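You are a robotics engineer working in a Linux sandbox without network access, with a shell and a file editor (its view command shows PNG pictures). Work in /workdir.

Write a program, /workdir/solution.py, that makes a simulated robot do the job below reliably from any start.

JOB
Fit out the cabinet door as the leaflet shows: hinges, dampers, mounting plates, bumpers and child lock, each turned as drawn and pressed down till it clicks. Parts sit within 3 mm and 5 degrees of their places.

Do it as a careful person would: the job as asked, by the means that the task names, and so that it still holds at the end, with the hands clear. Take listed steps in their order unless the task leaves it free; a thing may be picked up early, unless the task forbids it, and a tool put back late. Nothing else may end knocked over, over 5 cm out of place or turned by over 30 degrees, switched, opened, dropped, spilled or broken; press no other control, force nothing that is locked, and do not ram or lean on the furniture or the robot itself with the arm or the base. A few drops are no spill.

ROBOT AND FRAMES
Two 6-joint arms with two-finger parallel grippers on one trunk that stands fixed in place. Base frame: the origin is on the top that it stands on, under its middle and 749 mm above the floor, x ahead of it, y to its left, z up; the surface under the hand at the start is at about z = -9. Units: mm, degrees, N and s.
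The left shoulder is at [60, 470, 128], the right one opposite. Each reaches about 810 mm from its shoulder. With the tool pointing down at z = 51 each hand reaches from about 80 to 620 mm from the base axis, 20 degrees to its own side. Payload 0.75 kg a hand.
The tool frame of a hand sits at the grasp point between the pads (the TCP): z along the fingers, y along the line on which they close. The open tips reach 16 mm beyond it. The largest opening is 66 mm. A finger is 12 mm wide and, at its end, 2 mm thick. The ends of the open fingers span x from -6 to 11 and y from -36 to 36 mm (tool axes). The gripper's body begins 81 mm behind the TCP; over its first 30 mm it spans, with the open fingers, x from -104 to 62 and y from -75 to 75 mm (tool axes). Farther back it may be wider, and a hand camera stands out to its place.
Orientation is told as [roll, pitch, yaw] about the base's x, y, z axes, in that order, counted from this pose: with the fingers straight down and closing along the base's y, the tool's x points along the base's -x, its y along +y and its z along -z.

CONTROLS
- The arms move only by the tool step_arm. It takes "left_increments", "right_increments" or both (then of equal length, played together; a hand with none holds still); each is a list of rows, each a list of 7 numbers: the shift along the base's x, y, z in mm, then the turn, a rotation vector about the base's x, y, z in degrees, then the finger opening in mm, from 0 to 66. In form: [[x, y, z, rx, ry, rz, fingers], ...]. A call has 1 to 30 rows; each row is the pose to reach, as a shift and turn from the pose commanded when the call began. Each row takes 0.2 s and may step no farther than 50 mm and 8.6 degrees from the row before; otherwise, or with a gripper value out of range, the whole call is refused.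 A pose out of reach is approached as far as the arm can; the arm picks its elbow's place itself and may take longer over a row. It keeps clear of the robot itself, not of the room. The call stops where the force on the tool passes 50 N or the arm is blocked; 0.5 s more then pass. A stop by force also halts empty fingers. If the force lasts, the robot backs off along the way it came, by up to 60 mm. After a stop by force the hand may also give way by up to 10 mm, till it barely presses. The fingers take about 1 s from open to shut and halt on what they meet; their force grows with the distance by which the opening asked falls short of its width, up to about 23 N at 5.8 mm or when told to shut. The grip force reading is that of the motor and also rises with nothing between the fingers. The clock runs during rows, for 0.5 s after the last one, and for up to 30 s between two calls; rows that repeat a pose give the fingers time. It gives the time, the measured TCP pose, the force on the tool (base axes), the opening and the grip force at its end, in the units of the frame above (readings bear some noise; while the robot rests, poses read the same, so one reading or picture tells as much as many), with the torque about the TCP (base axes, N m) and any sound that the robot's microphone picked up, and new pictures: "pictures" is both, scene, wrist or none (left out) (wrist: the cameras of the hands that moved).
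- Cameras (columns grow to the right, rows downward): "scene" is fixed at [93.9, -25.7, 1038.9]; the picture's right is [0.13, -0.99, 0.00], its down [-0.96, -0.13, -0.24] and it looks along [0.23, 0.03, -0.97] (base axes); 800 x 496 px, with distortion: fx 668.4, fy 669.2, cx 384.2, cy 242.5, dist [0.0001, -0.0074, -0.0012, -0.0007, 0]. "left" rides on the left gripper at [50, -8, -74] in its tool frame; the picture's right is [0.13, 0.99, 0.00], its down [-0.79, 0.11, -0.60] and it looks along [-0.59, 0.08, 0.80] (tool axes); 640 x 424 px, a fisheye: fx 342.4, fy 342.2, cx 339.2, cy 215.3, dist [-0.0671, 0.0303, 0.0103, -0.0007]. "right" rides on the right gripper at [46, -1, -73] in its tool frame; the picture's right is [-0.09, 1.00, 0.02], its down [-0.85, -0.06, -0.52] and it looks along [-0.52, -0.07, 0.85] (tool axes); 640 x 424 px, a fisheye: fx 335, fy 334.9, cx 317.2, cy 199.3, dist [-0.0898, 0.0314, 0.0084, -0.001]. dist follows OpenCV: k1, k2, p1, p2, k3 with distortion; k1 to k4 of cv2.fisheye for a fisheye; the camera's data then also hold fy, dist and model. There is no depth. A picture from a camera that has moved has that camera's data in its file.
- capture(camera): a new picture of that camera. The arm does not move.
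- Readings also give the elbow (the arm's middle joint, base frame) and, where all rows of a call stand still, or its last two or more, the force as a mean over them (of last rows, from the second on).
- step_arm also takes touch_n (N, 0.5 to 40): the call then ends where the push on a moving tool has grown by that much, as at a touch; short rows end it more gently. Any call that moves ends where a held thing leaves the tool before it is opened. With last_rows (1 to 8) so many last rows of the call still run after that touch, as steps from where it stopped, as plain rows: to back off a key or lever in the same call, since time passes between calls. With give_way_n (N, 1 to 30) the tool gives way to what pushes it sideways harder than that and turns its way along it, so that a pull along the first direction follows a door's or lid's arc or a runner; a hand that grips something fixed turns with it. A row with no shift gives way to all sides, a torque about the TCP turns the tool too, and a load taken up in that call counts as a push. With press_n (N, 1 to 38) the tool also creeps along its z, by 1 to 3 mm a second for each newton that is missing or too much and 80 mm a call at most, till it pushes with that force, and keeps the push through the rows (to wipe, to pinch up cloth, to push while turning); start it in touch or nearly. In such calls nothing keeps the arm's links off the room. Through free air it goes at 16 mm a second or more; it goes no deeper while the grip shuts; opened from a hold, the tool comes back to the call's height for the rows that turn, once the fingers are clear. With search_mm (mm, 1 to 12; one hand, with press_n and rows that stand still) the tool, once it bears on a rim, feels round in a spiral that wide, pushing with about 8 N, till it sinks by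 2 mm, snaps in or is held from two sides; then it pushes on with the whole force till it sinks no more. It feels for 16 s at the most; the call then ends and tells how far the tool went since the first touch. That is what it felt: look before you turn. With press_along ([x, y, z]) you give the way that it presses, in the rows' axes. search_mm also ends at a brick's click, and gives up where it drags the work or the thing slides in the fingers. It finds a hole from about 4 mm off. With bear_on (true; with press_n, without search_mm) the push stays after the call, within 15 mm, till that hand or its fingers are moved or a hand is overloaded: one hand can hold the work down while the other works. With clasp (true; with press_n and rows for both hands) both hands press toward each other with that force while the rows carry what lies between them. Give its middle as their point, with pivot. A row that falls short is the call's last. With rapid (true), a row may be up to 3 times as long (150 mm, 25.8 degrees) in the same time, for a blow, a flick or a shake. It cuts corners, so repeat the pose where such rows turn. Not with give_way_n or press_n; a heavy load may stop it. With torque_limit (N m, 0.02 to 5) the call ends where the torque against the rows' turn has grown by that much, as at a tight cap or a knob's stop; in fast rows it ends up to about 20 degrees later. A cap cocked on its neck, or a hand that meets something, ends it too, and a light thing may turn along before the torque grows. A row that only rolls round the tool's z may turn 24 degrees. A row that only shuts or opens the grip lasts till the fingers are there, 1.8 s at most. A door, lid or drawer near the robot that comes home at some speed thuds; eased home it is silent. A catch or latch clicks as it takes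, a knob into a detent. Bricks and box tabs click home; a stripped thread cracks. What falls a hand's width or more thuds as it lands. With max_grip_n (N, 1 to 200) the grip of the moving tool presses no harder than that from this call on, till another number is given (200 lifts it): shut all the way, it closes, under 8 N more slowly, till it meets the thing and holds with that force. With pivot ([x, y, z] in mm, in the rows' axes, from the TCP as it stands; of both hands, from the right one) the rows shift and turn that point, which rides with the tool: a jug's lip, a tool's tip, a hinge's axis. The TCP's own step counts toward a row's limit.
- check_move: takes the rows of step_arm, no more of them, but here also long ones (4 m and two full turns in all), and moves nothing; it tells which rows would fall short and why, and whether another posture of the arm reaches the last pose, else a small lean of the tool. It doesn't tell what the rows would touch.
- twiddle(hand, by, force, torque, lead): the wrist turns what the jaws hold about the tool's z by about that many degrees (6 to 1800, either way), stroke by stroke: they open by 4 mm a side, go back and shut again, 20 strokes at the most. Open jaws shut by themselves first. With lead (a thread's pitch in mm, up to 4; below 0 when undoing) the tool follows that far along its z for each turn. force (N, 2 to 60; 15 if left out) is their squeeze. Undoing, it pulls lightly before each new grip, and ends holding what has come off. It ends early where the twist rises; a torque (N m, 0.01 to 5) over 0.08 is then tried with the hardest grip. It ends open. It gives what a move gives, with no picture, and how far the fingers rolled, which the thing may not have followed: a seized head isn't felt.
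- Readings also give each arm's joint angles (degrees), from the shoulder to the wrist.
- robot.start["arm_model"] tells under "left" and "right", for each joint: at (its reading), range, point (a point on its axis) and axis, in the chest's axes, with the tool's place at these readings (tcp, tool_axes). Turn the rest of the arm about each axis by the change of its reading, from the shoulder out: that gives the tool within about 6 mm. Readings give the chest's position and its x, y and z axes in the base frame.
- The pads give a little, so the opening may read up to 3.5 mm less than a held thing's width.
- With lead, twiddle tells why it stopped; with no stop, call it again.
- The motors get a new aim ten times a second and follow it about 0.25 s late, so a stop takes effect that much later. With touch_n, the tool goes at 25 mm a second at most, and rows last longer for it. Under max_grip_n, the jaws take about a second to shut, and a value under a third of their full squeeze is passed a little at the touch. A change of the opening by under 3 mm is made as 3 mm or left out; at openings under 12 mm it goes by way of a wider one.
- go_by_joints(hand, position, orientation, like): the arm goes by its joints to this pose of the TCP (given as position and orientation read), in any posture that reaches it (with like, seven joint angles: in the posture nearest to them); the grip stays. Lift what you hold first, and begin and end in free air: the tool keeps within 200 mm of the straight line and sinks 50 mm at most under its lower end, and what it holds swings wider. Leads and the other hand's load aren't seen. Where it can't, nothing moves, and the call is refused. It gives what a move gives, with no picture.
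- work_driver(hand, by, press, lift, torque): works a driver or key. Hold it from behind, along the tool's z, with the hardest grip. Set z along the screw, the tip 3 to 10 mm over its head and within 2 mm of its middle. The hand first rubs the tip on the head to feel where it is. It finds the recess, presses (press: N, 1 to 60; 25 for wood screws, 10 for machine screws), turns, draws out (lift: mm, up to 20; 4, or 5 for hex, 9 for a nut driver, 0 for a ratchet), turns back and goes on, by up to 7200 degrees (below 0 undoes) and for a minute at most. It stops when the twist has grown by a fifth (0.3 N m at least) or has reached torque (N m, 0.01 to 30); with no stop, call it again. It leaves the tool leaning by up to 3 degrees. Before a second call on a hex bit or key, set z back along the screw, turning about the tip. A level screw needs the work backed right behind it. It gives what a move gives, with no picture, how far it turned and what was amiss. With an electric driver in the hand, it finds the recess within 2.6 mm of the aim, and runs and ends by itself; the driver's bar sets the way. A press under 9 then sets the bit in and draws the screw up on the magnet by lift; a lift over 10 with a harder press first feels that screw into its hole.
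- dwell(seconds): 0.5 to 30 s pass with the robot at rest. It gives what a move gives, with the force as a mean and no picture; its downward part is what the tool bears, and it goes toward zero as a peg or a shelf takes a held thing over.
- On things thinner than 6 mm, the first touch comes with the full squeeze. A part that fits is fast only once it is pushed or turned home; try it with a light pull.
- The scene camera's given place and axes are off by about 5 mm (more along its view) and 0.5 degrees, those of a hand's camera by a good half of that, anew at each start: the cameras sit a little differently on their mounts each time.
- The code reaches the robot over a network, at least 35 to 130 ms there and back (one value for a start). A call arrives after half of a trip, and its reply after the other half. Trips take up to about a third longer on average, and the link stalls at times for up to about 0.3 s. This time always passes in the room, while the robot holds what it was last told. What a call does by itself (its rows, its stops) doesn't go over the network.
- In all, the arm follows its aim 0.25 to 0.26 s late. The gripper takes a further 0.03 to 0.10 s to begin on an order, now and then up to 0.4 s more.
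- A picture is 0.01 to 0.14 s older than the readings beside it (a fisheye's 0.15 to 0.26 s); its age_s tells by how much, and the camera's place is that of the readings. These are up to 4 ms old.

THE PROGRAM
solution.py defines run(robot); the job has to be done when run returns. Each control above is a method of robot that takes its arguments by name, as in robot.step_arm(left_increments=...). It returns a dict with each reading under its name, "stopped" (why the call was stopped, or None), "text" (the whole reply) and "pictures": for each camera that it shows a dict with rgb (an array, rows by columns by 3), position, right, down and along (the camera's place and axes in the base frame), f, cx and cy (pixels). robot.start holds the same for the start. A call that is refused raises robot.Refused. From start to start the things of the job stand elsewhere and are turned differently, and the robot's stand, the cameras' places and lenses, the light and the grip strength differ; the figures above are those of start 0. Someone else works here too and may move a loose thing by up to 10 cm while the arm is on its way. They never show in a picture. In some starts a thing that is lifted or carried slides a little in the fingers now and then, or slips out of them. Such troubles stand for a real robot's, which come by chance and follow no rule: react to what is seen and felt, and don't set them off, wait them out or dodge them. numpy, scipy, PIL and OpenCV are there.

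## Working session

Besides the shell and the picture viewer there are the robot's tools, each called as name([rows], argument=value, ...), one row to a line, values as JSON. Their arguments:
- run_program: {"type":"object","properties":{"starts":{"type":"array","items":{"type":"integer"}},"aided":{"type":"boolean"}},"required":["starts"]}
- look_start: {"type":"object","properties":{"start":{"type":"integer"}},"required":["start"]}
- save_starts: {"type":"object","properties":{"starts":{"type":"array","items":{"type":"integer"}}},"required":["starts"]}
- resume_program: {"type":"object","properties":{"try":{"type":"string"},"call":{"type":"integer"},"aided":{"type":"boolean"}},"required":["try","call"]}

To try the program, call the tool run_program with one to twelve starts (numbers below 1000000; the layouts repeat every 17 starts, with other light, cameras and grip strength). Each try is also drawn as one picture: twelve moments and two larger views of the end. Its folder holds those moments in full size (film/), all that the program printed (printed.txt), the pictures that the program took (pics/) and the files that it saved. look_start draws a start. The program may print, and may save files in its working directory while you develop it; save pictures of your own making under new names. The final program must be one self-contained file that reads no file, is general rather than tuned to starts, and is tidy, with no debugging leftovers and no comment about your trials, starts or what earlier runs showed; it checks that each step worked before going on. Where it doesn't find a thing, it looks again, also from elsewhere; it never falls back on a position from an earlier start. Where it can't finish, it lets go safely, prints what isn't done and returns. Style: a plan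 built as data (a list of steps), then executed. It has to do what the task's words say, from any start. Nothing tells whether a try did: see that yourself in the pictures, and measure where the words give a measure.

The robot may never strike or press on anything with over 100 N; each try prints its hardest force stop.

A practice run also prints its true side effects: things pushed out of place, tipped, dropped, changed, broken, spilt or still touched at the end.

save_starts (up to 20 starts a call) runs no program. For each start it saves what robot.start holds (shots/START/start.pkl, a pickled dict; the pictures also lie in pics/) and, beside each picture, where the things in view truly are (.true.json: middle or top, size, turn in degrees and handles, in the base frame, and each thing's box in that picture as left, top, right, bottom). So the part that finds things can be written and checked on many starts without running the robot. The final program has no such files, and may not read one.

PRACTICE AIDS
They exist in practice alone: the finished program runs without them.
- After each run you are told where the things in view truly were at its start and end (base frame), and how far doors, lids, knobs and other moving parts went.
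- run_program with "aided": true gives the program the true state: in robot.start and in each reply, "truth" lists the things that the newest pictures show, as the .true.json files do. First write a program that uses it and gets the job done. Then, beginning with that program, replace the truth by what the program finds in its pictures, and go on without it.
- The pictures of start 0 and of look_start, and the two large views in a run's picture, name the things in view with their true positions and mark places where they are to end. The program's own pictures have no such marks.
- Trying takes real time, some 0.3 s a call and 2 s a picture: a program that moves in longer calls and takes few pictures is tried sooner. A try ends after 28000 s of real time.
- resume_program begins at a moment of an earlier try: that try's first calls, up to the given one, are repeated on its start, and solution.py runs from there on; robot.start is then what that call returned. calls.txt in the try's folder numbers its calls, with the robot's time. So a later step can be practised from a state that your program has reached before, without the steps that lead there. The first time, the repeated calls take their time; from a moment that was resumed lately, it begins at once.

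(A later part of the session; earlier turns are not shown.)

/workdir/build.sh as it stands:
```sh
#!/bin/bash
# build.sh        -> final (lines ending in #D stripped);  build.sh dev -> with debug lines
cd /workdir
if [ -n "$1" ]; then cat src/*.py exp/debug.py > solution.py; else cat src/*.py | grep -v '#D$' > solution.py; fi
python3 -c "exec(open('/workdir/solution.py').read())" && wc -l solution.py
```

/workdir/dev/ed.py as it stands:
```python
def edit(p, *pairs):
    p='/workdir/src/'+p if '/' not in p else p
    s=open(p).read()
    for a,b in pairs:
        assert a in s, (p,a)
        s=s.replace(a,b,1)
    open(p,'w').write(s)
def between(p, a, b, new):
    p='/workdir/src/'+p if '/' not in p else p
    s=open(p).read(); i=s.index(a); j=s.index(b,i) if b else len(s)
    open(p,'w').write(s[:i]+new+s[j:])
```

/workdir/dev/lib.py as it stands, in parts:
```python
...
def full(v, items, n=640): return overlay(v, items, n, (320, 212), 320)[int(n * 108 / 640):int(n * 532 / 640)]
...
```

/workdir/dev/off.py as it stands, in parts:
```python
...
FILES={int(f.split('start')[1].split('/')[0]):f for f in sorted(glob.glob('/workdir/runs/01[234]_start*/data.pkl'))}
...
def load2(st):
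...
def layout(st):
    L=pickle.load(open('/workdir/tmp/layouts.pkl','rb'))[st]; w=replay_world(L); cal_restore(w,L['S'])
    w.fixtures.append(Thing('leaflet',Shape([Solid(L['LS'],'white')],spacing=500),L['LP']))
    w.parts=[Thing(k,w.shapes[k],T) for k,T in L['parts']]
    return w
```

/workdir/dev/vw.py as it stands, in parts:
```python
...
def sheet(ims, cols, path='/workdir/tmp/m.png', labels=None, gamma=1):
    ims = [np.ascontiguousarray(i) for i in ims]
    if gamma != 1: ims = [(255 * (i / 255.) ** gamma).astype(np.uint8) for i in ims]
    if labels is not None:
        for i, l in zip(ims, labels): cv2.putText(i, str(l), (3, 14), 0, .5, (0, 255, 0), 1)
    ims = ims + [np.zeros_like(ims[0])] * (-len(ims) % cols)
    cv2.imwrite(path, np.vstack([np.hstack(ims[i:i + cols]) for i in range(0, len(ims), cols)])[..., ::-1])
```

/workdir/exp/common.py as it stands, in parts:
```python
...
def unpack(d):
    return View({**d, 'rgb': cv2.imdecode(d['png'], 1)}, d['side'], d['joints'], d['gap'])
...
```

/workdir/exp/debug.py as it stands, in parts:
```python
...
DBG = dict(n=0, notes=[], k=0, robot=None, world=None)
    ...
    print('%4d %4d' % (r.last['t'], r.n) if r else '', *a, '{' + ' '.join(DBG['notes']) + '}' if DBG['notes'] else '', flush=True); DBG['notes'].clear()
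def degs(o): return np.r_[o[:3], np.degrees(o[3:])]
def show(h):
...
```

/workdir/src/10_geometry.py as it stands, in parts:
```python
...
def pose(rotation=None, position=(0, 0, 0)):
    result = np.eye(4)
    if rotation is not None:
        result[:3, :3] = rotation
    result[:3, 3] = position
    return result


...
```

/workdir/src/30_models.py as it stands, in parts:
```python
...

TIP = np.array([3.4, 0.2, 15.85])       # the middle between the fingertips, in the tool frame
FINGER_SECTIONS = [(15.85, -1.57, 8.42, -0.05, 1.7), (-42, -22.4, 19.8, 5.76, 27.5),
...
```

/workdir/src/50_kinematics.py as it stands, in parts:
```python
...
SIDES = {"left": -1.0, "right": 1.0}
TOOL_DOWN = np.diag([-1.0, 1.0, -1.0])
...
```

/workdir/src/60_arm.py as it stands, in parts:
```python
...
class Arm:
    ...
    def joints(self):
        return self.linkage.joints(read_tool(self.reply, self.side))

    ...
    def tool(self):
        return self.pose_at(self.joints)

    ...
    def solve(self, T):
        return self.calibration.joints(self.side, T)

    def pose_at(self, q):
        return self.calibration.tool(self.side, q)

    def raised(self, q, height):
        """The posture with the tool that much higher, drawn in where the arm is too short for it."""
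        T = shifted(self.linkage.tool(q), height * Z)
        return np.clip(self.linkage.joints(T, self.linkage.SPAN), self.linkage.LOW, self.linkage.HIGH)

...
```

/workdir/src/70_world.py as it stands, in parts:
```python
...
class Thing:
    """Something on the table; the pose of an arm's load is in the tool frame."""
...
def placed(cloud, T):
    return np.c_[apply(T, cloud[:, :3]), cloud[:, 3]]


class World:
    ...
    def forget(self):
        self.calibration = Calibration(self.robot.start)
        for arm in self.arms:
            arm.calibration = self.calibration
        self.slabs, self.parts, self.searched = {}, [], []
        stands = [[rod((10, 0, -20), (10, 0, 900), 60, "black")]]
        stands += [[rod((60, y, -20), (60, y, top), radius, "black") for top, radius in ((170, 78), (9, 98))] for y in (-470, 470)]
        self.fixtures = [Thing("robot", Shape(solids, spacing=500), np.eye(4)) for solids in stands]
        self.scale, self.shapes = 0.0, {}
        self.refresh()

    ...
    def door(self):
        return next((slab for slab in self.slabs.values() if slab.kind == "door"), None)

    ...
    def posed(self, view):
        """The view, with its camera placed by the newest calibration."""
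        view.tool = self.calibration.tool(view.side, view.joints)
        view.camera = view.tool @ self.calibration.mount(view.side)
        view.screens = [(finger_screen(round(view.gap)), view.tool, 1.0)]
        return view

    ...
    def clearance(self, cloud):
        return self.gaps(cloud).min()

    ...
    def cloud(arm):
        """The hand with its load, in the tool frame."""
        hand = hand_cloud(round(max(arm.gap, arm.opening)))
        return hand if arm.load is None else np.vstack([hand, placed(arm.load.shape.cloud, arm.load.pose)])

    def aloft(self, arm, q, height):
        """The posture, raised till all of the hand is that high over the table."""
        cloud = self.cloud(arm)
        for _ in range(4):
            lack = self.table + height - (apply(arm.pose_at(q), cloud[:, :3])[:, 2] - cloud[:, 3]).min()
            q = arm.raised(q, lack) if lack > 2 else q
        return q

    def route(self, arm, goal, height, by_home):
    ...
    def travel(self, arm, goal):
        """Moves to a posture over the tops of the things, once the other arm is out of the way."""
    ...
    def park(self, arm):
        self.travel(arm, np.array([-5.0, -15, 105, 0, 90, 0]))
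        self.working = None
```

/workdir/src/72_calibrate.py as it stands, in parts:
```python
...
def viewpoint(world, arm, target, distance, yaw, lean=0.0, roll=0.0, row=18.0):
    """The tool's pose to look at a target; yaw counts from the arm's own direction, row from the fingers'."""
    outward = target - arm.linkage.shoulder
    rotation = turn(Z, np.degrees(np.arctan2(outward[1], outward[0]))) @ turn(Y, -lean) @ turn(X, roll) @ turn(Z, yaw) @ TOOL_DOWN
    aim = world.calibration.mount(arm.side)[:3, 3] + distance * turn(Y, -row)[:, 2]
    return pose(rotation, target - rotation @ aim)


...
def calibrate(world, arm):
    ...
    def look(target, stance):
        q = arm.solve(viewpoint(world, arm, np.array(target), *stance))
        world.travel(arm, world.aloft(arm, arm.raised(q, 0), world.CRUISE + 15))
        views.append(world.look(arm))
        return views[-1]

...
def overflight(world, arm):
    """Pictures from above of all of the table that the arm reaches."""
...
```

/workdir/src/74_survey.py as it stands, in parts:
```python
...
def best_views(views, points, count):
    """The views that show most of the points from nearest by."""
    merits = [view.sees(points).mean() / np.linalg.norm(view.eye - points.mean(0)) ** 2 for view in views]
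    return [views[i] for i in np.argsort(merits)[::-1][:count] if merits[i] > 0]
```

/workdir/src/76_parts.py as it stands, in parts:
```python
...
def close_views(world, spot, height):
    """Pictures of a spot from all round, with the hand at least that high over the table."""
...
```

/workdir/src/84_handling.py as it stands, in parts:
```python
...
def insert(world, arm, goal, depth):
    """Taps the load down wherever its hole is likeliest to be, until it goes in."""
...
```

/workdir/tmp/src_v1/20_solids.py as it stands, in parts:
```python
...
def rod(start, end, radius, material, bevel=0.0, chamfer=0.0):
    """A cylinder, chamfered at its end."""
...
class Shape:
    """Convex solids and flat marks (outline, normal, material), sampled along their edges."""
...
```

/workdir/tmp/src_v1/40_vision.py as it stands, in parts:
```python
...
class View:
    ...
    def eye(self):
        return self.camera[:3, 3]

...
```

run_program(starts=[104,106,113], aided=true)

```text
start 104: the program crashed; ended at 14 s after 10 calls; force stops 0; side effects: none; picture: runs/017_start104/film.png
truly, at the start (base frame, mm): bored cabinet door middle [273.0, -39.0, 1.0], turned 86.0 degrees; cup hinge middle [378.0, 245.0, 43.0], turned -102.0 degrees; cup hinge middle [356.0, -301.0, 43.0], turned -91.0 degrees; hinge damper middle [254.0, 146.0, 1.0], turned 90.0 degrees; hinge damper middle [414.0, -267.0, 1.0], turned 89.0 degrees; mounting plate middle [315.0, 315.0, 41.0], turned -107.0 degrees; mounting plate middle [300.0, -338.0, 41.0], turned 91.0 degrees; door bumper middle [227.0, 225.0, 15.0], turned 117.0 degrees; door bumper middle [213.0, -247.0, 15.0], turned 149.0 degrees; child lock middle [211.0, -338.0, 30.0], turned -91.0 degrees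; second hinge board middle [288.0, -299.0, 9.0], turned -91.0 degrees; first hinge board middle [312.0, 259.0, 9.0], turned -102.0 degrees; door leaflet middle [557.0, -181.0, 115.0], turned -96.0 degrees
truly, at the end (base frame, mm): bored cabinet door middle [273.0, -39.0, 1.0], turned 86.0 degrees; cup hinge middle [378.0, 245.0, 43.0], turned -102.0 degrees; cup hinge middle [356.0, -301.0, 43.0], turned -91.0 degrees; hinge damper middle [254.0, 146.0, 1.0], turned 90.0 degrees; hinge damper middle [414.0, -267.0, 1.0], turned 89.0 degrees; mounting plate middle [315.0, 315.0, 41.0], turned -107.0 degrees; mounting plate middle [300.0, -338.0, 41.0], turned 91.0 degrees; door bumper middle [227.0, 225.0, 15.0], turned 117.0 degrees; door bumper middle [213.0, -247.0, 15.0], turned 149.0 degrees; child lock middle [211.0, -338.0, 30.0], turned -91.0 degrees; second hinge board middle [288.0, -299.0, 9.0], turned -91.0 degrees; first hinge board middle [312.0, 259.0, 9.0], turned -102.0 degrees; door leaflet middle [557.0, -181.0, 115.0], turned -96.0 degrees
Traceback (most recent call last):
  File "solution.py", line 2066, in run
    get_bearings(world)
    ~~~~~~~~~~~~^^^^^^^
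  File "solution.py", line 2010, in get_bearings
    slanted = [view for arm in world.arms for view in calibrate(world, arm)]
                                                      ~~~~~~~~~^^^^^^^^^^^^
  File "solution.py", line 1130, in calibrate
    look(fit.pose[:3, 3], stance)
    ~~~~^^^^^^^^^^^^^^^^^^^^^^^^^
  File "solution.py", line 1115, in look
    world.travel(arm, world.aloft(arm, arm.raised(q, 0), world.CRUISE + 15))
    ~~~~~~~~~~~~^^^^^^^^^^^^^^^^^^^^^^^^^^^^^^^^^^^^^^^^^^^^^^^^^^^^^^^^^^^^
  File "solution.py", line 1045, in travel
    raise Trouble(f"the {arm.side} arm has no free way")
<run_path>.Trouble: the left arm has no free way

start 106: the program crashed; ended at 19 s after 13 calls; force stops 0; side effects: none; picture: runs/017_start106/film.png
truly, at the start (base frame, mm): bored cabinet door middle [320.0, 14.0, 4.0], turned -88.0 degrees; cup hinge middle [336.0, 267.0, 44.0], turned -90.0 degrees; cup hinge middle [379.0, -280.0, 44.0], turned -90.0 degrees; hinge damper middle [369.0, 417.0, 2.0], turned 176.0 degrees; hinge damper middle [372.0, -175.0, 4.0], turned 161.0 degrees; mounting plate middle [283.0, 317.0, 42.0], turned 93.0 degrees; mounting plate middle [299.0, -339.0, 42.0], turned 73.0 degrees; door bumper middle [198.0, 220.0, 17.0], turned -66.0 degrees; door bumper middle [241.0, -232.0, 17.0], turned -24.0 degrees; child lock middle [333.0, -403.0, 6.0], turned 24.0 degrees; first hinge board middle [272.0, 268.0, 11.0], turned -90.0 degrees; second hinge board middle [314.0, -280.0, 11.0], turned -90.0 degrees
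truly, at the end (base frame, mm): bored cabinet door middle [320.0, 14.0, 4.0], turned -88.0 degrees; cup hinge middle [336.0, 267.0, 44.0], turned -90.0 degrees; cup hinge middle [379.0, -280.0, 44.0], turned -90.0 degrees; hinge damper middle [369.0, 417.0, 2.0], turned 176.0 degrees; hinge damper middle [372.0, -175.0, 4.0], turned 161.0 degrees; mounting plate middle [283.0, 317.0, 42.0], turned 93.0 degrees; mounting plate middle [299.0, -339.0, 42.0], turned 73.0 degrees; door bumper middle [241.0, -232.0, 17.0], turned -24.0 degrees; child lock middle [333.0, -403.0, 6.0], turned 24.0 degrees; first hinge board middle [272.0, 268.0, 11.0], turned -90.0 degrees; second hinge board middle [314.0, -280.0, 11.0], turned -90.0 degrees; door leaflet middle [602.0, -21.0, 117.0], turned -90.0 degrees
Traceback (most recent call last):
  File "solution.py", line 2066, in run
    get_bearings(world)
    ~~~~~~~~~~~~^^^^^^^
  File "solution.py", line 2010, in get_bearings
    slanted = [view for arm in world.arms for view in calibrate(world, arm)]
                                                      ~~~~~~~~~^^^^^^^^^^^^
  File "solution.py", line 1130, in calibrate
    look(fit.pose[:3, 3], stance)
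    ~~~~^^^^^^^^^^^^^^^^^^^^^^^^^
  File "solution.py", line 1115, in look
    world.travel(arm, world.aloft(arm, arm.raised(q, 0), world.CRUISE + 15))
    ~~~~~~~~~~~~^^^^^^^^^^^^^^^^^^^^^^^^^^^^^^^^^^^^^^^^^^^^^^^^^^^^^^^^^^^^
  File "solution.py", line 1045, in travel
    raise Trouble(f"the {arm.side} arm has no free way")
<run_path>.Trouble: the left arm has no free way

start 113: the program crashed; ended at 18 s after 13 calls; force stops 0; side effects: none; picture: runs/017_start113/film.png
truly, at the start (base frame, mm): bored cabinet door middle [292.0, 25.0, 2.0], turned -92.0 degrees; cup hinge middle [379.0, 305.0, 44.0], turned -97.0 degrees; cup hinge middle [349.0, -267.0, 44.0], turned -107.0 degrees; hinge damper middle [309.0, 445.0, 2.0], turned 18.0 degrees; hinge damper middle [161.0, -212.0, 2.0], turned -109.0 degrees; mounting plate middle [326.0, 337.0, 42.0], turned 93.0 degrees; mounting plate middle [279.0, -258.0, 42.0], turned 85.0 degrees; door bumper middle [229.0, 272.0, 16.0], turned 110.0 degrees; door bumper middle [229.0, -338.0, -2.0], turned -55.0 degrees; child lock middle [198.0, -264.0, 31.0], turned -107.0 degrees; first hinge board middle [311.0, 313.0, 10.0], turned -97.0 degrees; second hinge board middle [283.0, -247.0, 10.0], turned -107.0 degrees
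truly, at the end (base frame, mm): bored cabinet door middle [292.0, 25.0, 2.0], turned -92.0 degrees; cup hinge middle [379.0, 305.0, 44.0], turned -97.0 degrees; cup hinge middle [349.0, -267.0, 44.0], turned -107.0 degrees; hinge damper middle [309.0, 445.0, 2.0], turned 18.0 degrees; hinge damper middle [161.0, -212.0, 2.0], turned -109.0 degrees; mounting plate middle [326.0, 337.0, 42.0], turned 93.0 degrees; mounting plate middle [279.0, -258.0, 42.0], turned 85.0 degrees; door bumper middle [229.0, 272.0, 16.0], turned 110.0 degrees; door bumper middle [229.0, -338.0, -2.0], turned -55.0 degrees; child lock middle [198.0, -264.0, 31.0], turned -107.0 degrees; first hinge board middle [311.0, 313.0, 10.0], turned -97.0 degrees; second hinge board middle [283.0, -247.0, 10.0], turned -107.0 degrees; door leaflet middle [563.0, -7.0, 115.0], turned -100.0 degrees
Traceback (most recent call last):
  File "solution.py", line 2066, in run
    get_bearings(world)
    ~~~~~~~~~~~~^^^^^^^
  File "solution.py", line 2010, in get_bearings
    slanted = [view for arm in world.arms for view in calibrate(world, arm)]
                                                      ~~~~~~~~~^^^^^^^^^^^^
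  File "solution.py", line 1130, in calibrate
    look(fit.pose[:3, 3], stance)
    ~~~~^^^^^^^^^^^^^^^^^^^^^^^^^
  File "solution.py", line 1115, in look
    world.travel(arm, world.aloft(arm, arm.raised(q, 0), world.CRUISE + 15))
    ~~~~~~~~~~~~^^^^^^^^^^^^^^^^^^^^^^^^^^^^^^^^^^^^^^^^^^^^^^^^^^^^^^^^^^^^
  File "solution.py", line 1045, in travel
    raise Trouble(f"the {arm.side} arm has no free way")
<run_path>.Trouble: the left arm has no free way
```

```bash
cd /workdir/dev && export OMP_NUM_THREADS=1 OPENBLAS_NUM_THREADS=1 && cat ../runs/017_start106/calls.txt | cut -c1-200 | tail -8; cat > t8.py <<'E'
from off import *
w=layout(106); a=w.arms[0]; w.parts=[]; w.fixtures=w.fixtures[:3]
for q in ([10,20,90,30,70,40.],[80,-20,120,-60,50,-140.]): print(a.linkage.joints(a.linkage.tool(np.array(q))))
def setq(a,q):
    T=a.linkage.tool(q); a.reply={**a.reply,a.side+'_position':T[:3,3],a.side+'_orientation':Rotation.from_matrix(T[:3,:3]@TOOL_DOWN).as_euler('xyz',degrees=True)}
setq(a,np.array([-5.0, -15, 105, 0, 90, 0])); cl=w.cloud(a)
room=lambda P:[round(w.clearance(placed(cl,a.pose_at(q)))) for q in P]
for st in [(300, 0, 10, 0), (250, 80, 0, 0), (270, 100, 30, 20), (230, 20, 25, 30)]:
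    q=w.aloft(a,a.raised(a.solve(viewpoint(w,a,w.door.pose[:3,3],*st)),0),137); print(q,[room(p) for p in w.route(a,q,122,False)]); setq(a,q)
E
python3 t8.py; ls ../runs/017_start106 ../runs/017_start106/pics
```

```text
6 9.7 s dwell
7 9.8 s capture
8 13.3 s step_arm
9 14.4 s dwell
10 14.5 s capture
11 17.3 s step_arm
12 18.4 s dwell
13 18.6 s capture
[10. 20. 90. 30. 70. 40.]
[  80.  -20.  120.  -60.   50. -140.]
[60.01  9.36 84.6   0.25 75.47 -2.4 ] [[25], [25, 25, 25, 25, 25, 25, 25, 25, 25, 25, 25, 25, 25, 25], [25]]
[63.82 33.67 53.37  0.15 92.4  81.42] [[25], [25, 25, 25, 25, 25, 25, 25, 25, 25, 25, 25, 25, 25], [25]]
[ 85.91   8.37  98.91 -36.18  58.99 144.25] [[25], [25, 25, 25, 25, 25, 24, 13, 7, 3], [3]]
[ 85.88  13.94  93.61 -40.31  69.12  64.06] [[3], [-1, -6, -9, -12, -15, -17, -18, -19, -20, -19, -18, -17, -17], [-17]]
../runs/017_start106:
calls.txt
film
film.png
pics
printed.txt
solution.py

../runs/017_start106/pics:
000_left.json
000_left.png
000_right.json
000_right.png
000_scene.json
000_scene.png
008_left.json
008_left.png
012_left.json
012_left.png
015_left.json
015_left.png
```

```bash
cd /workdir/dev && export OMP_NUM_THREADS=1 OPENBLAS_NUM_THREADS=1 && cat > t9.py <<'E'
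from off import *
ims=[]
for st in (106,112):
    D,w,A=load2(st); V=A+[w.posed(unpack(d)) for h in SIDES for d in D['cal'][h]]
    for v in best_views(V,np.array([(10,0,0),(10,0,60),(60,0,0),(10,40,20.),(10,-40,20.)]),2): ims.append(full(v,[(Shape([rod((10,0,-10),(10,0,20),60,'b'),rod((10,0,20),(10,0,300),25,'b')],spacing=4),np.eye(4))],560))
sheet(ims,2)
E
python3 t9.py
```

```text
(no output)
```

View /workdir/tmp/m.png

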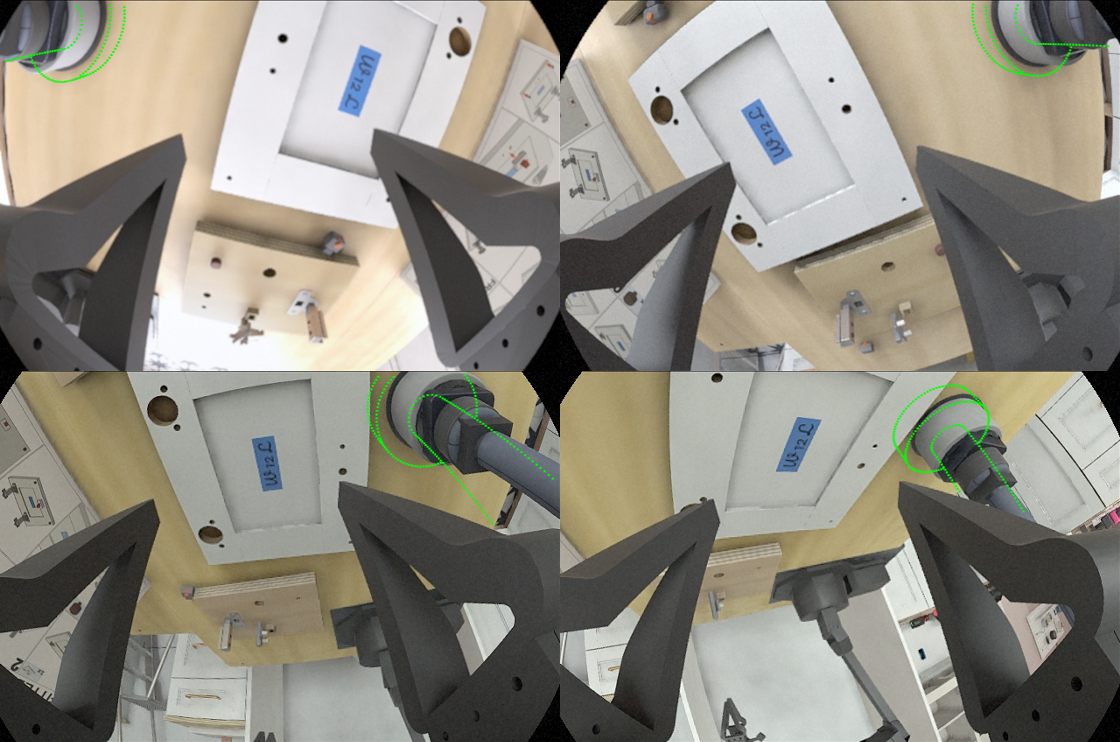

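```bash
cd /workdir/dev && export OMP_NUM_THREADS=1 OPENBLAS_NUM_THREADS=1 && python3 - <<'E'
from ed import *
edit('70_world.py',('''        stands = [[rod((10, 0, -20), (10, 0, 900), 60, "black")]]
        stands += [[rod((60, y, -20), (60, y, top), radius, "black") for top, radius in ((170, 78), (9, 98))] for y in (-470, 470)]
        self.fixtures = [Thing("robot", Shape(solids, spacing=500), np.eye(4)) for solids in stands]
''','''        self.fixtures = [Thing("robot", Shape([rod((x, y, -20), (x, y, top), radius, "black")], spacing=500), np.eye(4))
                         for x, y, top, radius in ROBOT_COLUMNS]
'''))
edit('30_models.py',('TIP = np.array(','''ROBOT_COLUMNS = [(0, 0, 115, 60), (0, 0, 900, 25), (60, 470, 170, 78), (60, -470, 170, 78), (60, 470, 9, 98), (60, -470, 9, 98)]
TIP = np.array('''))
edit('72_calibrate.py',('''        q = arm.solve(viewpoint(world, arm, np.array(target), *stance))
        world.travel(arm, world.aloft(arm, arm.raised(q, 0), world.CRUISE + 15))
''','''        for ahead in range(0, 120, 10):
            q = arm.solve(viewpoint(world, arm, target + ahead * X, *stance))
            q = world.aloft(arm, arm.raised(q, 0), world.CRUISE + 15)
            if world.clearance(placed(world.cloud(arm), arm.pose_at(q))) >= 25:
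                break
        world.travel(arm, q)
'''))
E
cat > t8.py <<'E'
from off import *
def setq(a,q):
    T=a.linkage.tool(q); a.reply={**a.reply,a.side+'_position':T[:3,3],a.side+'_orientation':Rotation.from_matrix(T[:3,:3]@TOOL_DOWN).as_euler('xyz',degrees=True)}
for st in FILES:
  w=layout(st); leaf=w.fixtures.pop(); P=w.parts; w.parts=[]; out=[]
  for a in w.arms: a.follow=lambda Q,*k,a=a,**kw:setq(a,Q[-1])
  w.look=lambda a:None
  for a in w.arms:
    w.park(a)
    for s in [(300, 0, 10, 0), (250, 80, 0, 0), (270, 100, 30, 20), (230, 20, 25, 30),(340, -20, 35, 0), (230, -30, 20, -30), (270, -110, 30, -15), (250, -75, 0, 0)]:
        for ahead in range(0,120,10):
            q=w.aloft(a,a.raised(a.solve(viewpoint(w,a,w.door.pose[:3,3]+ahead*X,*s)),0),137)
            if w.clearance(placed(w.cloud(a),a.pose_at(q)))>=25: break
        try: w.travel(a,q); out.append(ahead)
        except Trouble: out.append('X')
  w.fixtures.append(leaf)
  for a in w.arms: out.append('ov%d'%len(overflight(w,a)))
  w.parts=P; t0=time.time()
  for p in P:
    try: out.append('c%d'%len(close_views(w,p.centre,55)))
    except Trouble: out.append('cX')
  print(st,*out,'%.0fs'%(time.time()-t0))
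E
python3 t8.py; cd ..; ./build.sh dev
```

```text
7 0 0 0 0 0 0 0 0 0 0 0 0 0 0 0 0 ov14 ov14 c4 c4 c4 c4 c4 c4 c4 c4 c4 3s
102 0 0 0 0 0 0 0 0 0 0 0 0 0 0 0 0 ov14 ov14 c4 c4 c4 c4 c4 c4 c4 c4 c4 3s
103 0 0 0 0 0 0 0 0 0 0 0 0 0 0 0 0 ov14 ov14 c4 c4 c4 c4 c4 c4 c4 c4 c4 3s
104 0 0 40 70 0 0 0 0 0 0 0 0 0 40 0 0 ov14 ov12 c4 c4 c4 c4 c4 c4 c4 c4 c4 3s
105 0 0 0 0 0 0 0 0 0 0 0 0 0 10 0 0 ov14 ov14 c4 c4 c4 c4 c4 c4 c4 c4 c4 2s
106 0 0 0 10 0 0 0 0 0 0 0 0 0 20 0 0 ov14 ov14 c4 c4 c4 c4 c4 c4 c4 c4 c4 2s
107 0 0 0 0 0 0 0 0 0 0 0 0 0 0 0 0 ov14 ov14 c4 c4 c4 c4 c4 c4 c4 c4 c4 3s
108 0 0 0 0 0 0 0 0 0 0 0 0 0 0 0 0 ov14 ov14 c4 c4 c4 c4 c4 c4 c4 c4 c4 3s
110 0 0 0 0 0 0 0 0 0 0 0 0 0 0 0 0 ov14 ov14 c4 c4 c4 c4 c4 c4 c4 c4 c4 3s
111 0 0 0 0 0 0 0 0 0 0 0 0 0 0 0 0 ov14 ov14 c4 c4 c4 c4 c4 c4 c4 c4 c4 3s
112 0 0 0 90 0 0 0 0 0 0 0 0 0 110 80 0 ov13 ov13 c4 c4 c4 c4 c4 c4 c4 c4 c4 3s
113 0 0 0 0 0 0 0 0 0 0 0 0 0 40 0 0 ov14 ov13 c4 c4 c4 c4 c4 c4 c4 c4 c4 3s
114 0 0 0 0 0 0 0 0 0 0 0 0 0 0 0 0 ov14 ov14 c4 c4 c4 c4 c4 c4 c4 c4 c4 3s
115 0 0 0 0 0 0 0 0 0 0 0 0 0 0 0 0 ov14 ov14 c4 c4 c4 c4 c4 c4 c4 c4 c4 2s
116 0 0 0 0 0 0 0 0 0 0 0 0 0 30 0 0 ov13 ov13 c4 c4 c4 c4 c4 c4 c4 c4 c4 3s
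117 0 0 0 0 0 0 0 0 0 0 0 0 0 0 0 0 ov14 ov14 c4 c4 c4 c4 c4 c4 c4 c4 c4 3s
118 0 0 0 0 0 0 0 0 0 0 0 0 0 0 0 0 ov14 ov13 c4 c4 c4 c4 c4 c4 c4 c4 c4 3s
2141 solution.py
```

```bash
cd /workdir && python3 - <<'E'
import sys; sys.path.insert(0,'dev')
from ed import *
edit('/workdir/exp/debug.py',("def degs(o)","""    DBG['n'] += a[0] == 'TROUBLE'
    if r and (r.last['t'] > 3000 or DBG['n'] > 16): os._exit(0)
def degs(o)"""))
E
./build.sh dev
```

```text
2143 solution.py
```

run_program(starts=[104,106,113], aided=true)

```text
start 104: the program ran to its end; ended at 2276 s after 1588 calls; force stops 0; side effects: dr plate0 is still touched; picture: runs/018_start104/film.png
truly, at the start (base frame, mm): bored cabinet door middle [273.0, -39.0, 1.0], turned 86.0 degrees; cup hinge middle [378.0, 245.0, 43.0], turned -102.0 degrees; cup hinge middle [356.0, -301.0, 43.0], turned -91.0 degrees; hinge damper middle [254.0, 146.0, 1.0], turned 90.0 degrees; hinge damper middle [414.0, -267.0, 1.0], turned 89.0 degrees; mounting plate middle [315.0, 315.0, 41.0], turned -107.0 degrees; mounting plate middle [300.0, -338.0, 41.0], turned 91.0 degrees; door bumper middle [227.0, 225.0, 15.0], turned 117.0 degrees; door bumper middle [213.0, -247.0, 15.0], turned 149.0 degrees; child lock middle [211.0, -338.0, 30.0], turned -91.0 degrees; second hinge board middle [288.0, -299.0, 9.0], turned -91.0 degrees; first hinge board middle [312.0, 259.0, 9.0], turned -102.0 degrees; door leaflet middle [557.0, -181.0, 115.0], turned -96.0 degrees
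truly, at the end (base frame, mm): bored cabinet door middle [271.0, -41.0, 1.0], turned 85.0 degrees; cup hinge middle [168.0, -124.0, 40.0], turned 86.0 degrees; cup hinge middle [183.0, 58.0, 40.0], turned 85.0 degrees; hinge damper middle [273.0, -41.0, 20.0], turned 92.0 degrees; hinge damper middle [179.0, -125.0, 20.0], turned 85.0 degrees; mounting plate middle [142.0, -119.0, 125.0], turned 85.0 degrees; mounting plate middle [142.0, -122.0, 62.0], turned 86.0 degrees; door bumper middle [227.0, 225.0, 15.0], turned 117.0 degrees; door bumper middle [212.0, -247.0, 15.0], turned 149.0 degrees; child lock middle [210.0, -338.0, 30.0], turned -91.0 degrees; second hinge board middle [287.0, -299.0, 9.0], turned -91.0 degrees; door leaflet middle [557.0, -181.0, 115.0], turned -96.0 degrees; first hinge board middle [311.0, 259.0, 9.0], turned -102.0 degrees
72/18 d 0.78/80 l 0.77/48 r 0.56/7}
1967 1367 TROUBLE the damper has slid in the fingers 
not done: damper 1
1967 1367 ===== plate 0 
1969 1369 load 0.14/-22 #0 [ 0.6  0.3  0.  -1.8  4.6  2.4] gap 23.0 
1969 1369 release R~24  > (273,-42)up+0+0+1 t39v o7 c1.1 | R24 t0 o7 c0.2 > SEAT t0 o7 c3.5 
1979 1376 load 0.54/21 #0 [ 0.8 -0.4  0.   2.2 -1.2  0.6] gap 23.0 {d 0.92/114 l 0.87/34 r 0.84/28 d 0.83/130 l 0.76/19 r 0.62/6}
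1986 1382   down [ 0.4 -0.3  1.5] [-2.3 -0.7  6.8] clicks 0 
2011 1399 examine [ 300. -340.   41.] plate 4 0.53/68 up [0. 0. 1.] off [-0.3  2.4  0.4  1.8  0.5  0.6] {d 0.82/116 l 0.67/9 r 0.69/280}
2011 1399 plan R8 (305,-339)up+0+0+1 t9^ o7 c0.2 > SEAT t9^ o7 c0.3 
2020 1406 pick 0.69/28 [ 0.1 -0.1  0.  -0.2 -0.  -0.9] {d 0.88/29 r 0.77/74 d 0.90/25 r 0.78/75}
2028 1413   at [-0.7 -0.1 -0.5  0.  -0.1  0.1] [0.8 1.4 2.4] 
2029 1414   shut [-0.2 -0.2 -0.2 -0.1 -0.1  0.1] [-2.6  0.4  1.8] gap 7.0/7.5 
2033 1417 load 0.66/19 #0 [-0.1 -0.2 -0.   0.2 -0.2  1. ] gap 7.0 
2033 1417 release R8  > SEAT t10^ o7 c0.3 
2041 1424 load 0.71/22 #0 [ 0.   0.   0.   0.2 -0.  -0.4] gap 7.0 {d 0.91/117 r 0.88/18 d 0.91/117 r 0.86/18}
2041 1424   seat [ 0.   1.1  0.   0.   0.  -0.2] 
2049 1432   gauge [-0.8  0.3  0.2] sight -0.99 [-0.3  2.7 14.7] 
2056 1439   tap [0. 0.] [-0.8 -0.7 -4.3] [0.1 0.2 0.1] [-1.   1.1  3.1] 
2062 1443   down [-0.8 -0.8  1.6] [ 0.7 -1.   7. ] clicks 0 {2:30.3 2:20.3 2:9.7 2:1.6}
2089 1459 examine [ 142. -124.   62.] plate 4 0.00/0 up [0. 0. 1.] off [ -0.    6.5  26.4  -0.3  -0.1 -84.6] {d 0.81/396 l 0.79/49 r 0.76/142}
2089 1459 TROUBLE the plate is not where it was 
2196 1544 lacking [] {d 0.81/704 l 0.82/428 r 0.78/350}
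2231 1557 examine [319. 313.  41.] plate 4 0.51/17 up [ 0. -0.  1.] off [-0.  -0.5  1.3 -0.3 -0.5  0.6] {d 0.58/35 l 0.77/314}
2231 1557 plan L8 (312,315)up+0+0+1 t19^ o7 c2.6 > SEAT t19^ o7 c0.6 
2244 1564 pick 0.62/14 [ 0.4 -0.5 -0.   0.1 -0.3 -0.4] {d 0.88/15 l 0.83/81 l 0.83/87}
2251 1571   at [-0.1  0.6 -0.5 -0.2 -0.2  0. ] [ 1.5 -1.6  3.1] 
2253 1572   shut [ 0.3  0.1  0.6  0.1 -0.1 -0.1] [-0.4  0.1  1.4] gap 7.0/7.5 
2256 1575 load 0.63/16 #0 [ 0.3  0.   0.1 -1.2  0.1  0.2] gap 7.0 
2256 1575 release L8  > SEAT t19^ o7 c0.6 
2269 1582 load 0.63/16 #0 [ 0.3 -0.2  0.1  1.2 -0.4  0.1] gap 7.0 {d 0.85/99 r 0.85/58 d 0.88/103 r 0.85/58}
2269 1582   seat [ 0.   1.2  0.  -0.   0.  -0.1] 
2275 1587   gauge [ 0.5 -2.8 10.2] sight -1.00 [ 1.6 -5.9 12.8] 
2276 1588 TROUBLE the plate does not meet the rim of its hole

start 106: the program ran to its end; ended at 3004 s after 1939 calls; force stops 0; side effects: none; picture: runs/018_start106/film.png
truly, at the start (base frame, mm): bored cabinet door middle [320.0, 14.0, 4.0], turned -88.0 degrees; cup hinge middle [336.0, 267.0, 44.0], turned -90.0 degrees; cup hinge middle [379.0, -280.0, 44.0], turned -90.0 degrees; hinge damper middle [369.0, 417.0, 2.0], turned 176.0 degrees; hinge damper middle [372.0, -175.0, 4.0], turned 161.0 degrees; mounting plate middle [283.0, 317.0, 42.0], turned 93.0 degrees; mounting plate middle [299.0, -339.0, 42.0], turned 73.0 degrees; door bumper middle [198.0, 220.0, 17.0], turned -66.0 degrees; door bumper middle [241.0, -232.0, 17.0], turned -24.0 degrees; child lock middle [333.0, -403.0, 6.0], turned 24.0 degrees; first hinge board middle [272.0, 268.0, 11.0], turned -90.0 degrees; second hinge board middle [314.0, -280.0, 11.0], turned -90.0 degrees
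truly, at the end (base frame, mm): bored cabinet door middle [326.0, 13.0, 4.0], turned -86.0 degrees; cup hinge middle [410.0, 107.0, 41.0], turned -86.0 degrees; cup hinge middle [423.0, -67.0, 41.0], turned -85.0 degrees; hinge damper middle [399.0, 106.0, 22.0], turned -84.0 degrees; hinge damper middle [413.0, -68.0, 22.0], turned -85.0 degrees; mounting plate middle [434.0, 109.0, 62.0], turned -86.0 degrees; mounting plate middle [299.0, -339.0, 42.0], turned 73.0 degrees; door bumper middle [198.0, 220.0, 17.0], turned -66.0 degrees; door bumper middle [241.0, -232.0, 17.0], turned -25.0 degrees; child lock middle [333.0, -403.0, 6.0], turned 24.0 degrees; second hinge board middle [314.0, -280.0, 11.0], turned -90.0 degrees; first hinge board middle [271.0, 268.0, 11.0], turned -90.0 degrees
.72/113 r 0.60/21}
2145 1405 examine [ 388. -620.   -1.] plate 4 0.00/0 up [0. 0. 1.] {r 0.73/52}
2165 1418 examine [ 296. -308.   23.] plate 4 0.00/0 up [0. 0. 1.] {d 0.85/121 r 0.66/249}
2184 1430 examine [ 316. -382.   -1.] plate 4 0.00/0 up [0. 0. 1.] {d 0.88/51 r 0.64/203}
2210 1443 examine [454. 566.  -1.] plate 4 0.00/0 up [0. 0. 1.] {d 0.54/6 l 0.64/53}
2240 1457 examine [ 534. -620.   -1.] plate 4 0.00/0 up [0. 0. 1.] {r 0.63/27}
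2267 1471 examine [512. 366.  -1.] plate 4 0.00/0 up [0. 0. 1.] {d 0.63/44 l 0.78/129}
2287 1484 examine [304. 594.  -1.] plate 4 0.00/0 up [0. 0. 1.] {d 0.38/1 l 0.63/56}
2317 1499 examine [ 192. -620.   -1.] plate 4 0.00/0 up [0. 0. 1.] {r 0.74/41}
2317 1499 lacking ['plate'] 
2470 1604 examine [ 256. -620.   -1.] plate 4 0.00/0 up [0. 0. 1.] {d 0.80/649 l 0.75/337 r 0.70/301 r 0.73/53}
2493 1617 examine [678. 532.  -1.] plate 4 0.00/0 up [0. 0. 1.] 
2511 1629 examine [382. 598.  -1.] plate 4 0.00/0 up [0. 0. 1.] {d 0.54/5 l 0.66/54}
2533 1642 examine [262. 219.  23.] plate 4 0.00/0 up [0. 0. 1.] {d 0.71/235 l 0.70/259 r 0.71/21}
2550 1654 examine [330. 266.  23.] plate 4 0.00/0 up [0. 0. 1.] {d 0.62/111 l 0.71/305 r 0.83/15}
2579 1667 examine [ 301. -233.   23.] plate 4 0.00/0 up [0. 0. 1.] {d 0.85/281 r 0.70/285}
2596 1679 examine [ 369. -282.   23.] plate 4 0.00/0 up [0. 0. 1.] {d 0.81/141 r 0.62/226}
2617 1692 examine [ 316. -620.   -1.] plate 4 0.00/0 up [0. 0. 1.] {r 0.73/56}
2636 1706 examine [ 388. -620.   -1.] plate 4 0.00/0 up [0. 0. 1.] {r 0.73/54}
2655 1718 examine [ 296. -308.   23.] plate 4 0.00/0 up [0. 0. 1.] {d 0.84/116 r 0.65/244}
2655 1718 lacking ['plate'] 
2808 1824 examine [ 454. -620.   -1.] plate 4 0.00/0 up [0. 0. 1.] {d 0.77/606 l 0.74/333 r 0.70/311 r 0.69/41}
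2836 1838 examine [434. 128.  -1.] plate 4 0.00/0 up [0. 0. 1.] {d 0.77/322 l 0.74/118 r 0.56/18}
2863 1851 examine [ 258. -620.   -1.] plate 4 0.00/0 up [0. 0. 1.] {r 0.76/55}
2881 1864 examine [ 192. -620.   -1.] plate 4 0.00/0 up [0. 0. 1.] {r 0.72/41}
2901 1877 examine [ 546. -620.   -1.] plate 4 0.00/0 up [0. 0. 1.] {r 0.63/24}
2921 1889 examine [ 314. -382.   -1.] plate 4 0.00/0 up [0. 0. 1.] {d 0.87/50 r 0.63/195}
2949 1903 examine [454. 564.  -1.] plate 4 0.00/0 up [0. 0. 1.] {d 0.54/6 l 0.65/56}
2968 1915 examine [512. 366.  -1.] plate 4 0.00/0 up [0. 0. 1.] {d 0.62/42 l 0.78/127}
2985 1927 examine [678. 530.  -1.] plate 4 0.00/0 up [0. 0. 1.] 
3003 1939 examine [302. 594.  -1.] plate 4 0.00/0 up [0. 0. 1.] {d 0.38/1 l 0.65/60}

start 113: the program ran to its end; ended at 3067 s after 1850 calls; force stops 0; side effects: none; picture: runs/018_start113/film.png
truly, at the start (base frame, mm): bored cabinet door middle [292.0, 25.0, 2.0], turned -92.0 degrees; cup hinge middle [379.0, 305.0, 44.0], turned -97.0 degrees; cup hinge middle [349.0, -267.0, 44.0], turned -107.0 degrees; hinge damper middle [309.0, 445.0, 2.0], turned 18.0 degrees; hinge damper middle [161.0, -212.0, 2.0], turned -109.0 degrees; mounting plate middle [326.0, 337.0, 42.0], turned 93.0 degrees; mounting plate middle [279.0, -258.0, 42.0], turned 85.0 degrees; door bumper middle [229.0, 272.0, 16.0], turned 110.0 degrees; door bumper middle [229.0, -338.0, -2.0], turned -55.0 degrees; child lock middle [198.0, -264.0, 31.0], turned -107.0 degrees; first hinge board middle [311.0, 313.0, 10.0], turned -97.0 degrees; second hinge board middle [283.0, -247.0, 10.0], turned -107.0 degrees
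truly, at the end (base frame, mm): bored cabinet door middle [286.0, -104.0, 16.0], turned -121.0 degrees; cup hinge middle [455.0, 295.0, 22.0], turned -56.0 degrees; cup hinge middle [308.0, 30.0, 56.0], turned -99.0 degrees; hinge damper middle [309.0, 445.0, 2.0], turned 18.0 degrees; hinge damper middle [134.0, -220.0, 3.0], turned -40.0 degrees; mounting plate middle [326.0, 337.0, 42.0], turned 93.0 degrees; mounting plate middle [274.0, -319.0, 42.0], turned 109.0 degrees; door bumper middle [229.0, 272.0, 16.0], turned 110.0 degrees; door bumper middle [261.0, -410.0, -2.0], turned 104.0 degrees; child lock middle [203.0, -356.0, 31.0], turned -83.0 degrees; second hinge board middle [274.0, -307.0, 10.0], turned -83.0 degrees; first hinge board middle [311.0, 313.0, 10.0], turned -97.0 degrees; door leaflet middle [563.0, -7.0, 115.0], turned -100.0 degrees
0/-304 l 0.83/116 r 0.25/-10}
2085 1273 examine [384. -71.  19.] hinge 4 0.00/0 up [0. 0. 1.] {d 0.07/-318 l 0.74/60 r 0.44/19}
2114 1288 examine [302. 264.  22.] hinge 4 0.00/0 up [0. 0. 1.] {d 0.09/-138 l 0.76/267 r 0.26/-6}
2133 1300 examine [380. 306.  22.] hinge 4 0.00/0 up [0. 0. 1.] {d 0.07/-72 l 0.68/227 r 0.23/-3}
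2133 1300 lacking ['hinge'] 
2290 1400 examine [268.  78.  14.] hinge 4 0.00/0 up [0. 0. 1.] {d 0.08/-434 l 0.75/328 r 0.56/171 d 0.09/-299 l 0.78/138 r 0.26/-11}
2323 1415 examine [ 263. -256.   22.] hinge 4 0.00/0 up [0. 0. 1.] {d 0.08/-128 r 0.45/69}
2342 1428 examine [ 339. -299.   22.] hinge 4 0.00/0 up [0. 0. 1.] {d 0.09/-89 l 0.52/7 r 0.59/195}
2364 1441 examine [ 224. -580.   -3.] hinge 4 0.00/0 up [0. 0. 1.] {d 0.22/-6 r 0.74/94}
2394 1455 examine [320.  50.  14.] hinge 4 0.00/0 up [0. 0. 1.] {d 0.09/-314 l 0.73/110 r 0.22/-21}
2421 1469 examine [ 580. -620.   -3.] hinge 4 0.00/0 up [0. 0. 1.] {d 0.18/-5 r 0.61/26}
2442 1481 examine [ 328. -232.   22.] hinge 4 0.00/0 up [0. 0. 1.] {d 0.08/-135 l 0.51/5 r 0.49/105}
2462 1493 examine [ 286. -100.   19.] hinge 4 0.00/0 up [0. 0. 1.] {d 0.06/-312 l 0.70/37 r 0.35/0}
2479 1505 examine [430. -76.  -3.] hinge 4 0.00/0 up [0. 0. 1.] {d 0.08/-255 l 0.64/39 r 0.49/23}
2499 1517 examine [ 130. -196.   -3.] hinge 4 0.00/0 up [0. 0. 1.] {d 0.08/-132 r 0.42/32}
2499 1517 lacking ['hinge'] 
2663 1619 examine [452. 274.  -3.] hinge 4 0.00/0 up [0. 0. 1.] {d 0.08/-436 l 0.75/325 r 0.56/175 d 0.08/-83 l 0.69/192}
2691 1632 examine [ 678. -292.   -3.] hinge 4 0.00/0 up [0. 0. 1.] {r 0.80/19}
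2718 1645 examine [468. 300.  -3.] hinge 4 0.00/0 up [0. 0. 1.] {d 0.09/-65 l 0.68/174}
2744 1658 examine [194. -26.  19.] hinge 4 0.00/0 up [0. 0. 1.] {d 0.07/-323 l 0.80/28 r 0.17/-42}
2776 1674 examine [474. 618.  -3.] hinge 4 0.00/0 up [0. 0. 1.] {d 0.16/-14 l 0.73/89}
2807 1690 examine [384. -71.  19.] hinge 4 0.00/0 up [0. 0. 1.] {d 0.07/-322 l 0.71/56 r 0.43/18}
2837 1705 examine [302. 264.  22.] hinge 4 0.00/0 up [0. 0. 1.] {d 0.09/-136 l 0.78/275 r 0.25/-6}
2857 1719 examine [380. 306.  22.] hinge 4 0.00/0 up [0. 0. 1.] {d 0.07/-73 l 0.68/232 r 0.21/-4}
2886 1734 examine [ 263. -256.   22.] hinge 4 0.00/0 up [0. 0. 1.] {d 0.07/-127 r 0.46/78}
2905 1747 examine [ 339. -299.   22.] hinge 4 0.00/0 up [0. 0. 1.] {d 0.09/-89 l 0.51/7 r 0.59/197}
2905 1747 lacking ['hinge'] 
3066 1850 examine [268.  78.  14.] hinge 4 0.00/0 up [0. 0. 1.] {d 0.09/-428 l 0.76/336 r 0.55/167 d 0.09/-295 l 0.76/131 r 0.27/-10}
```

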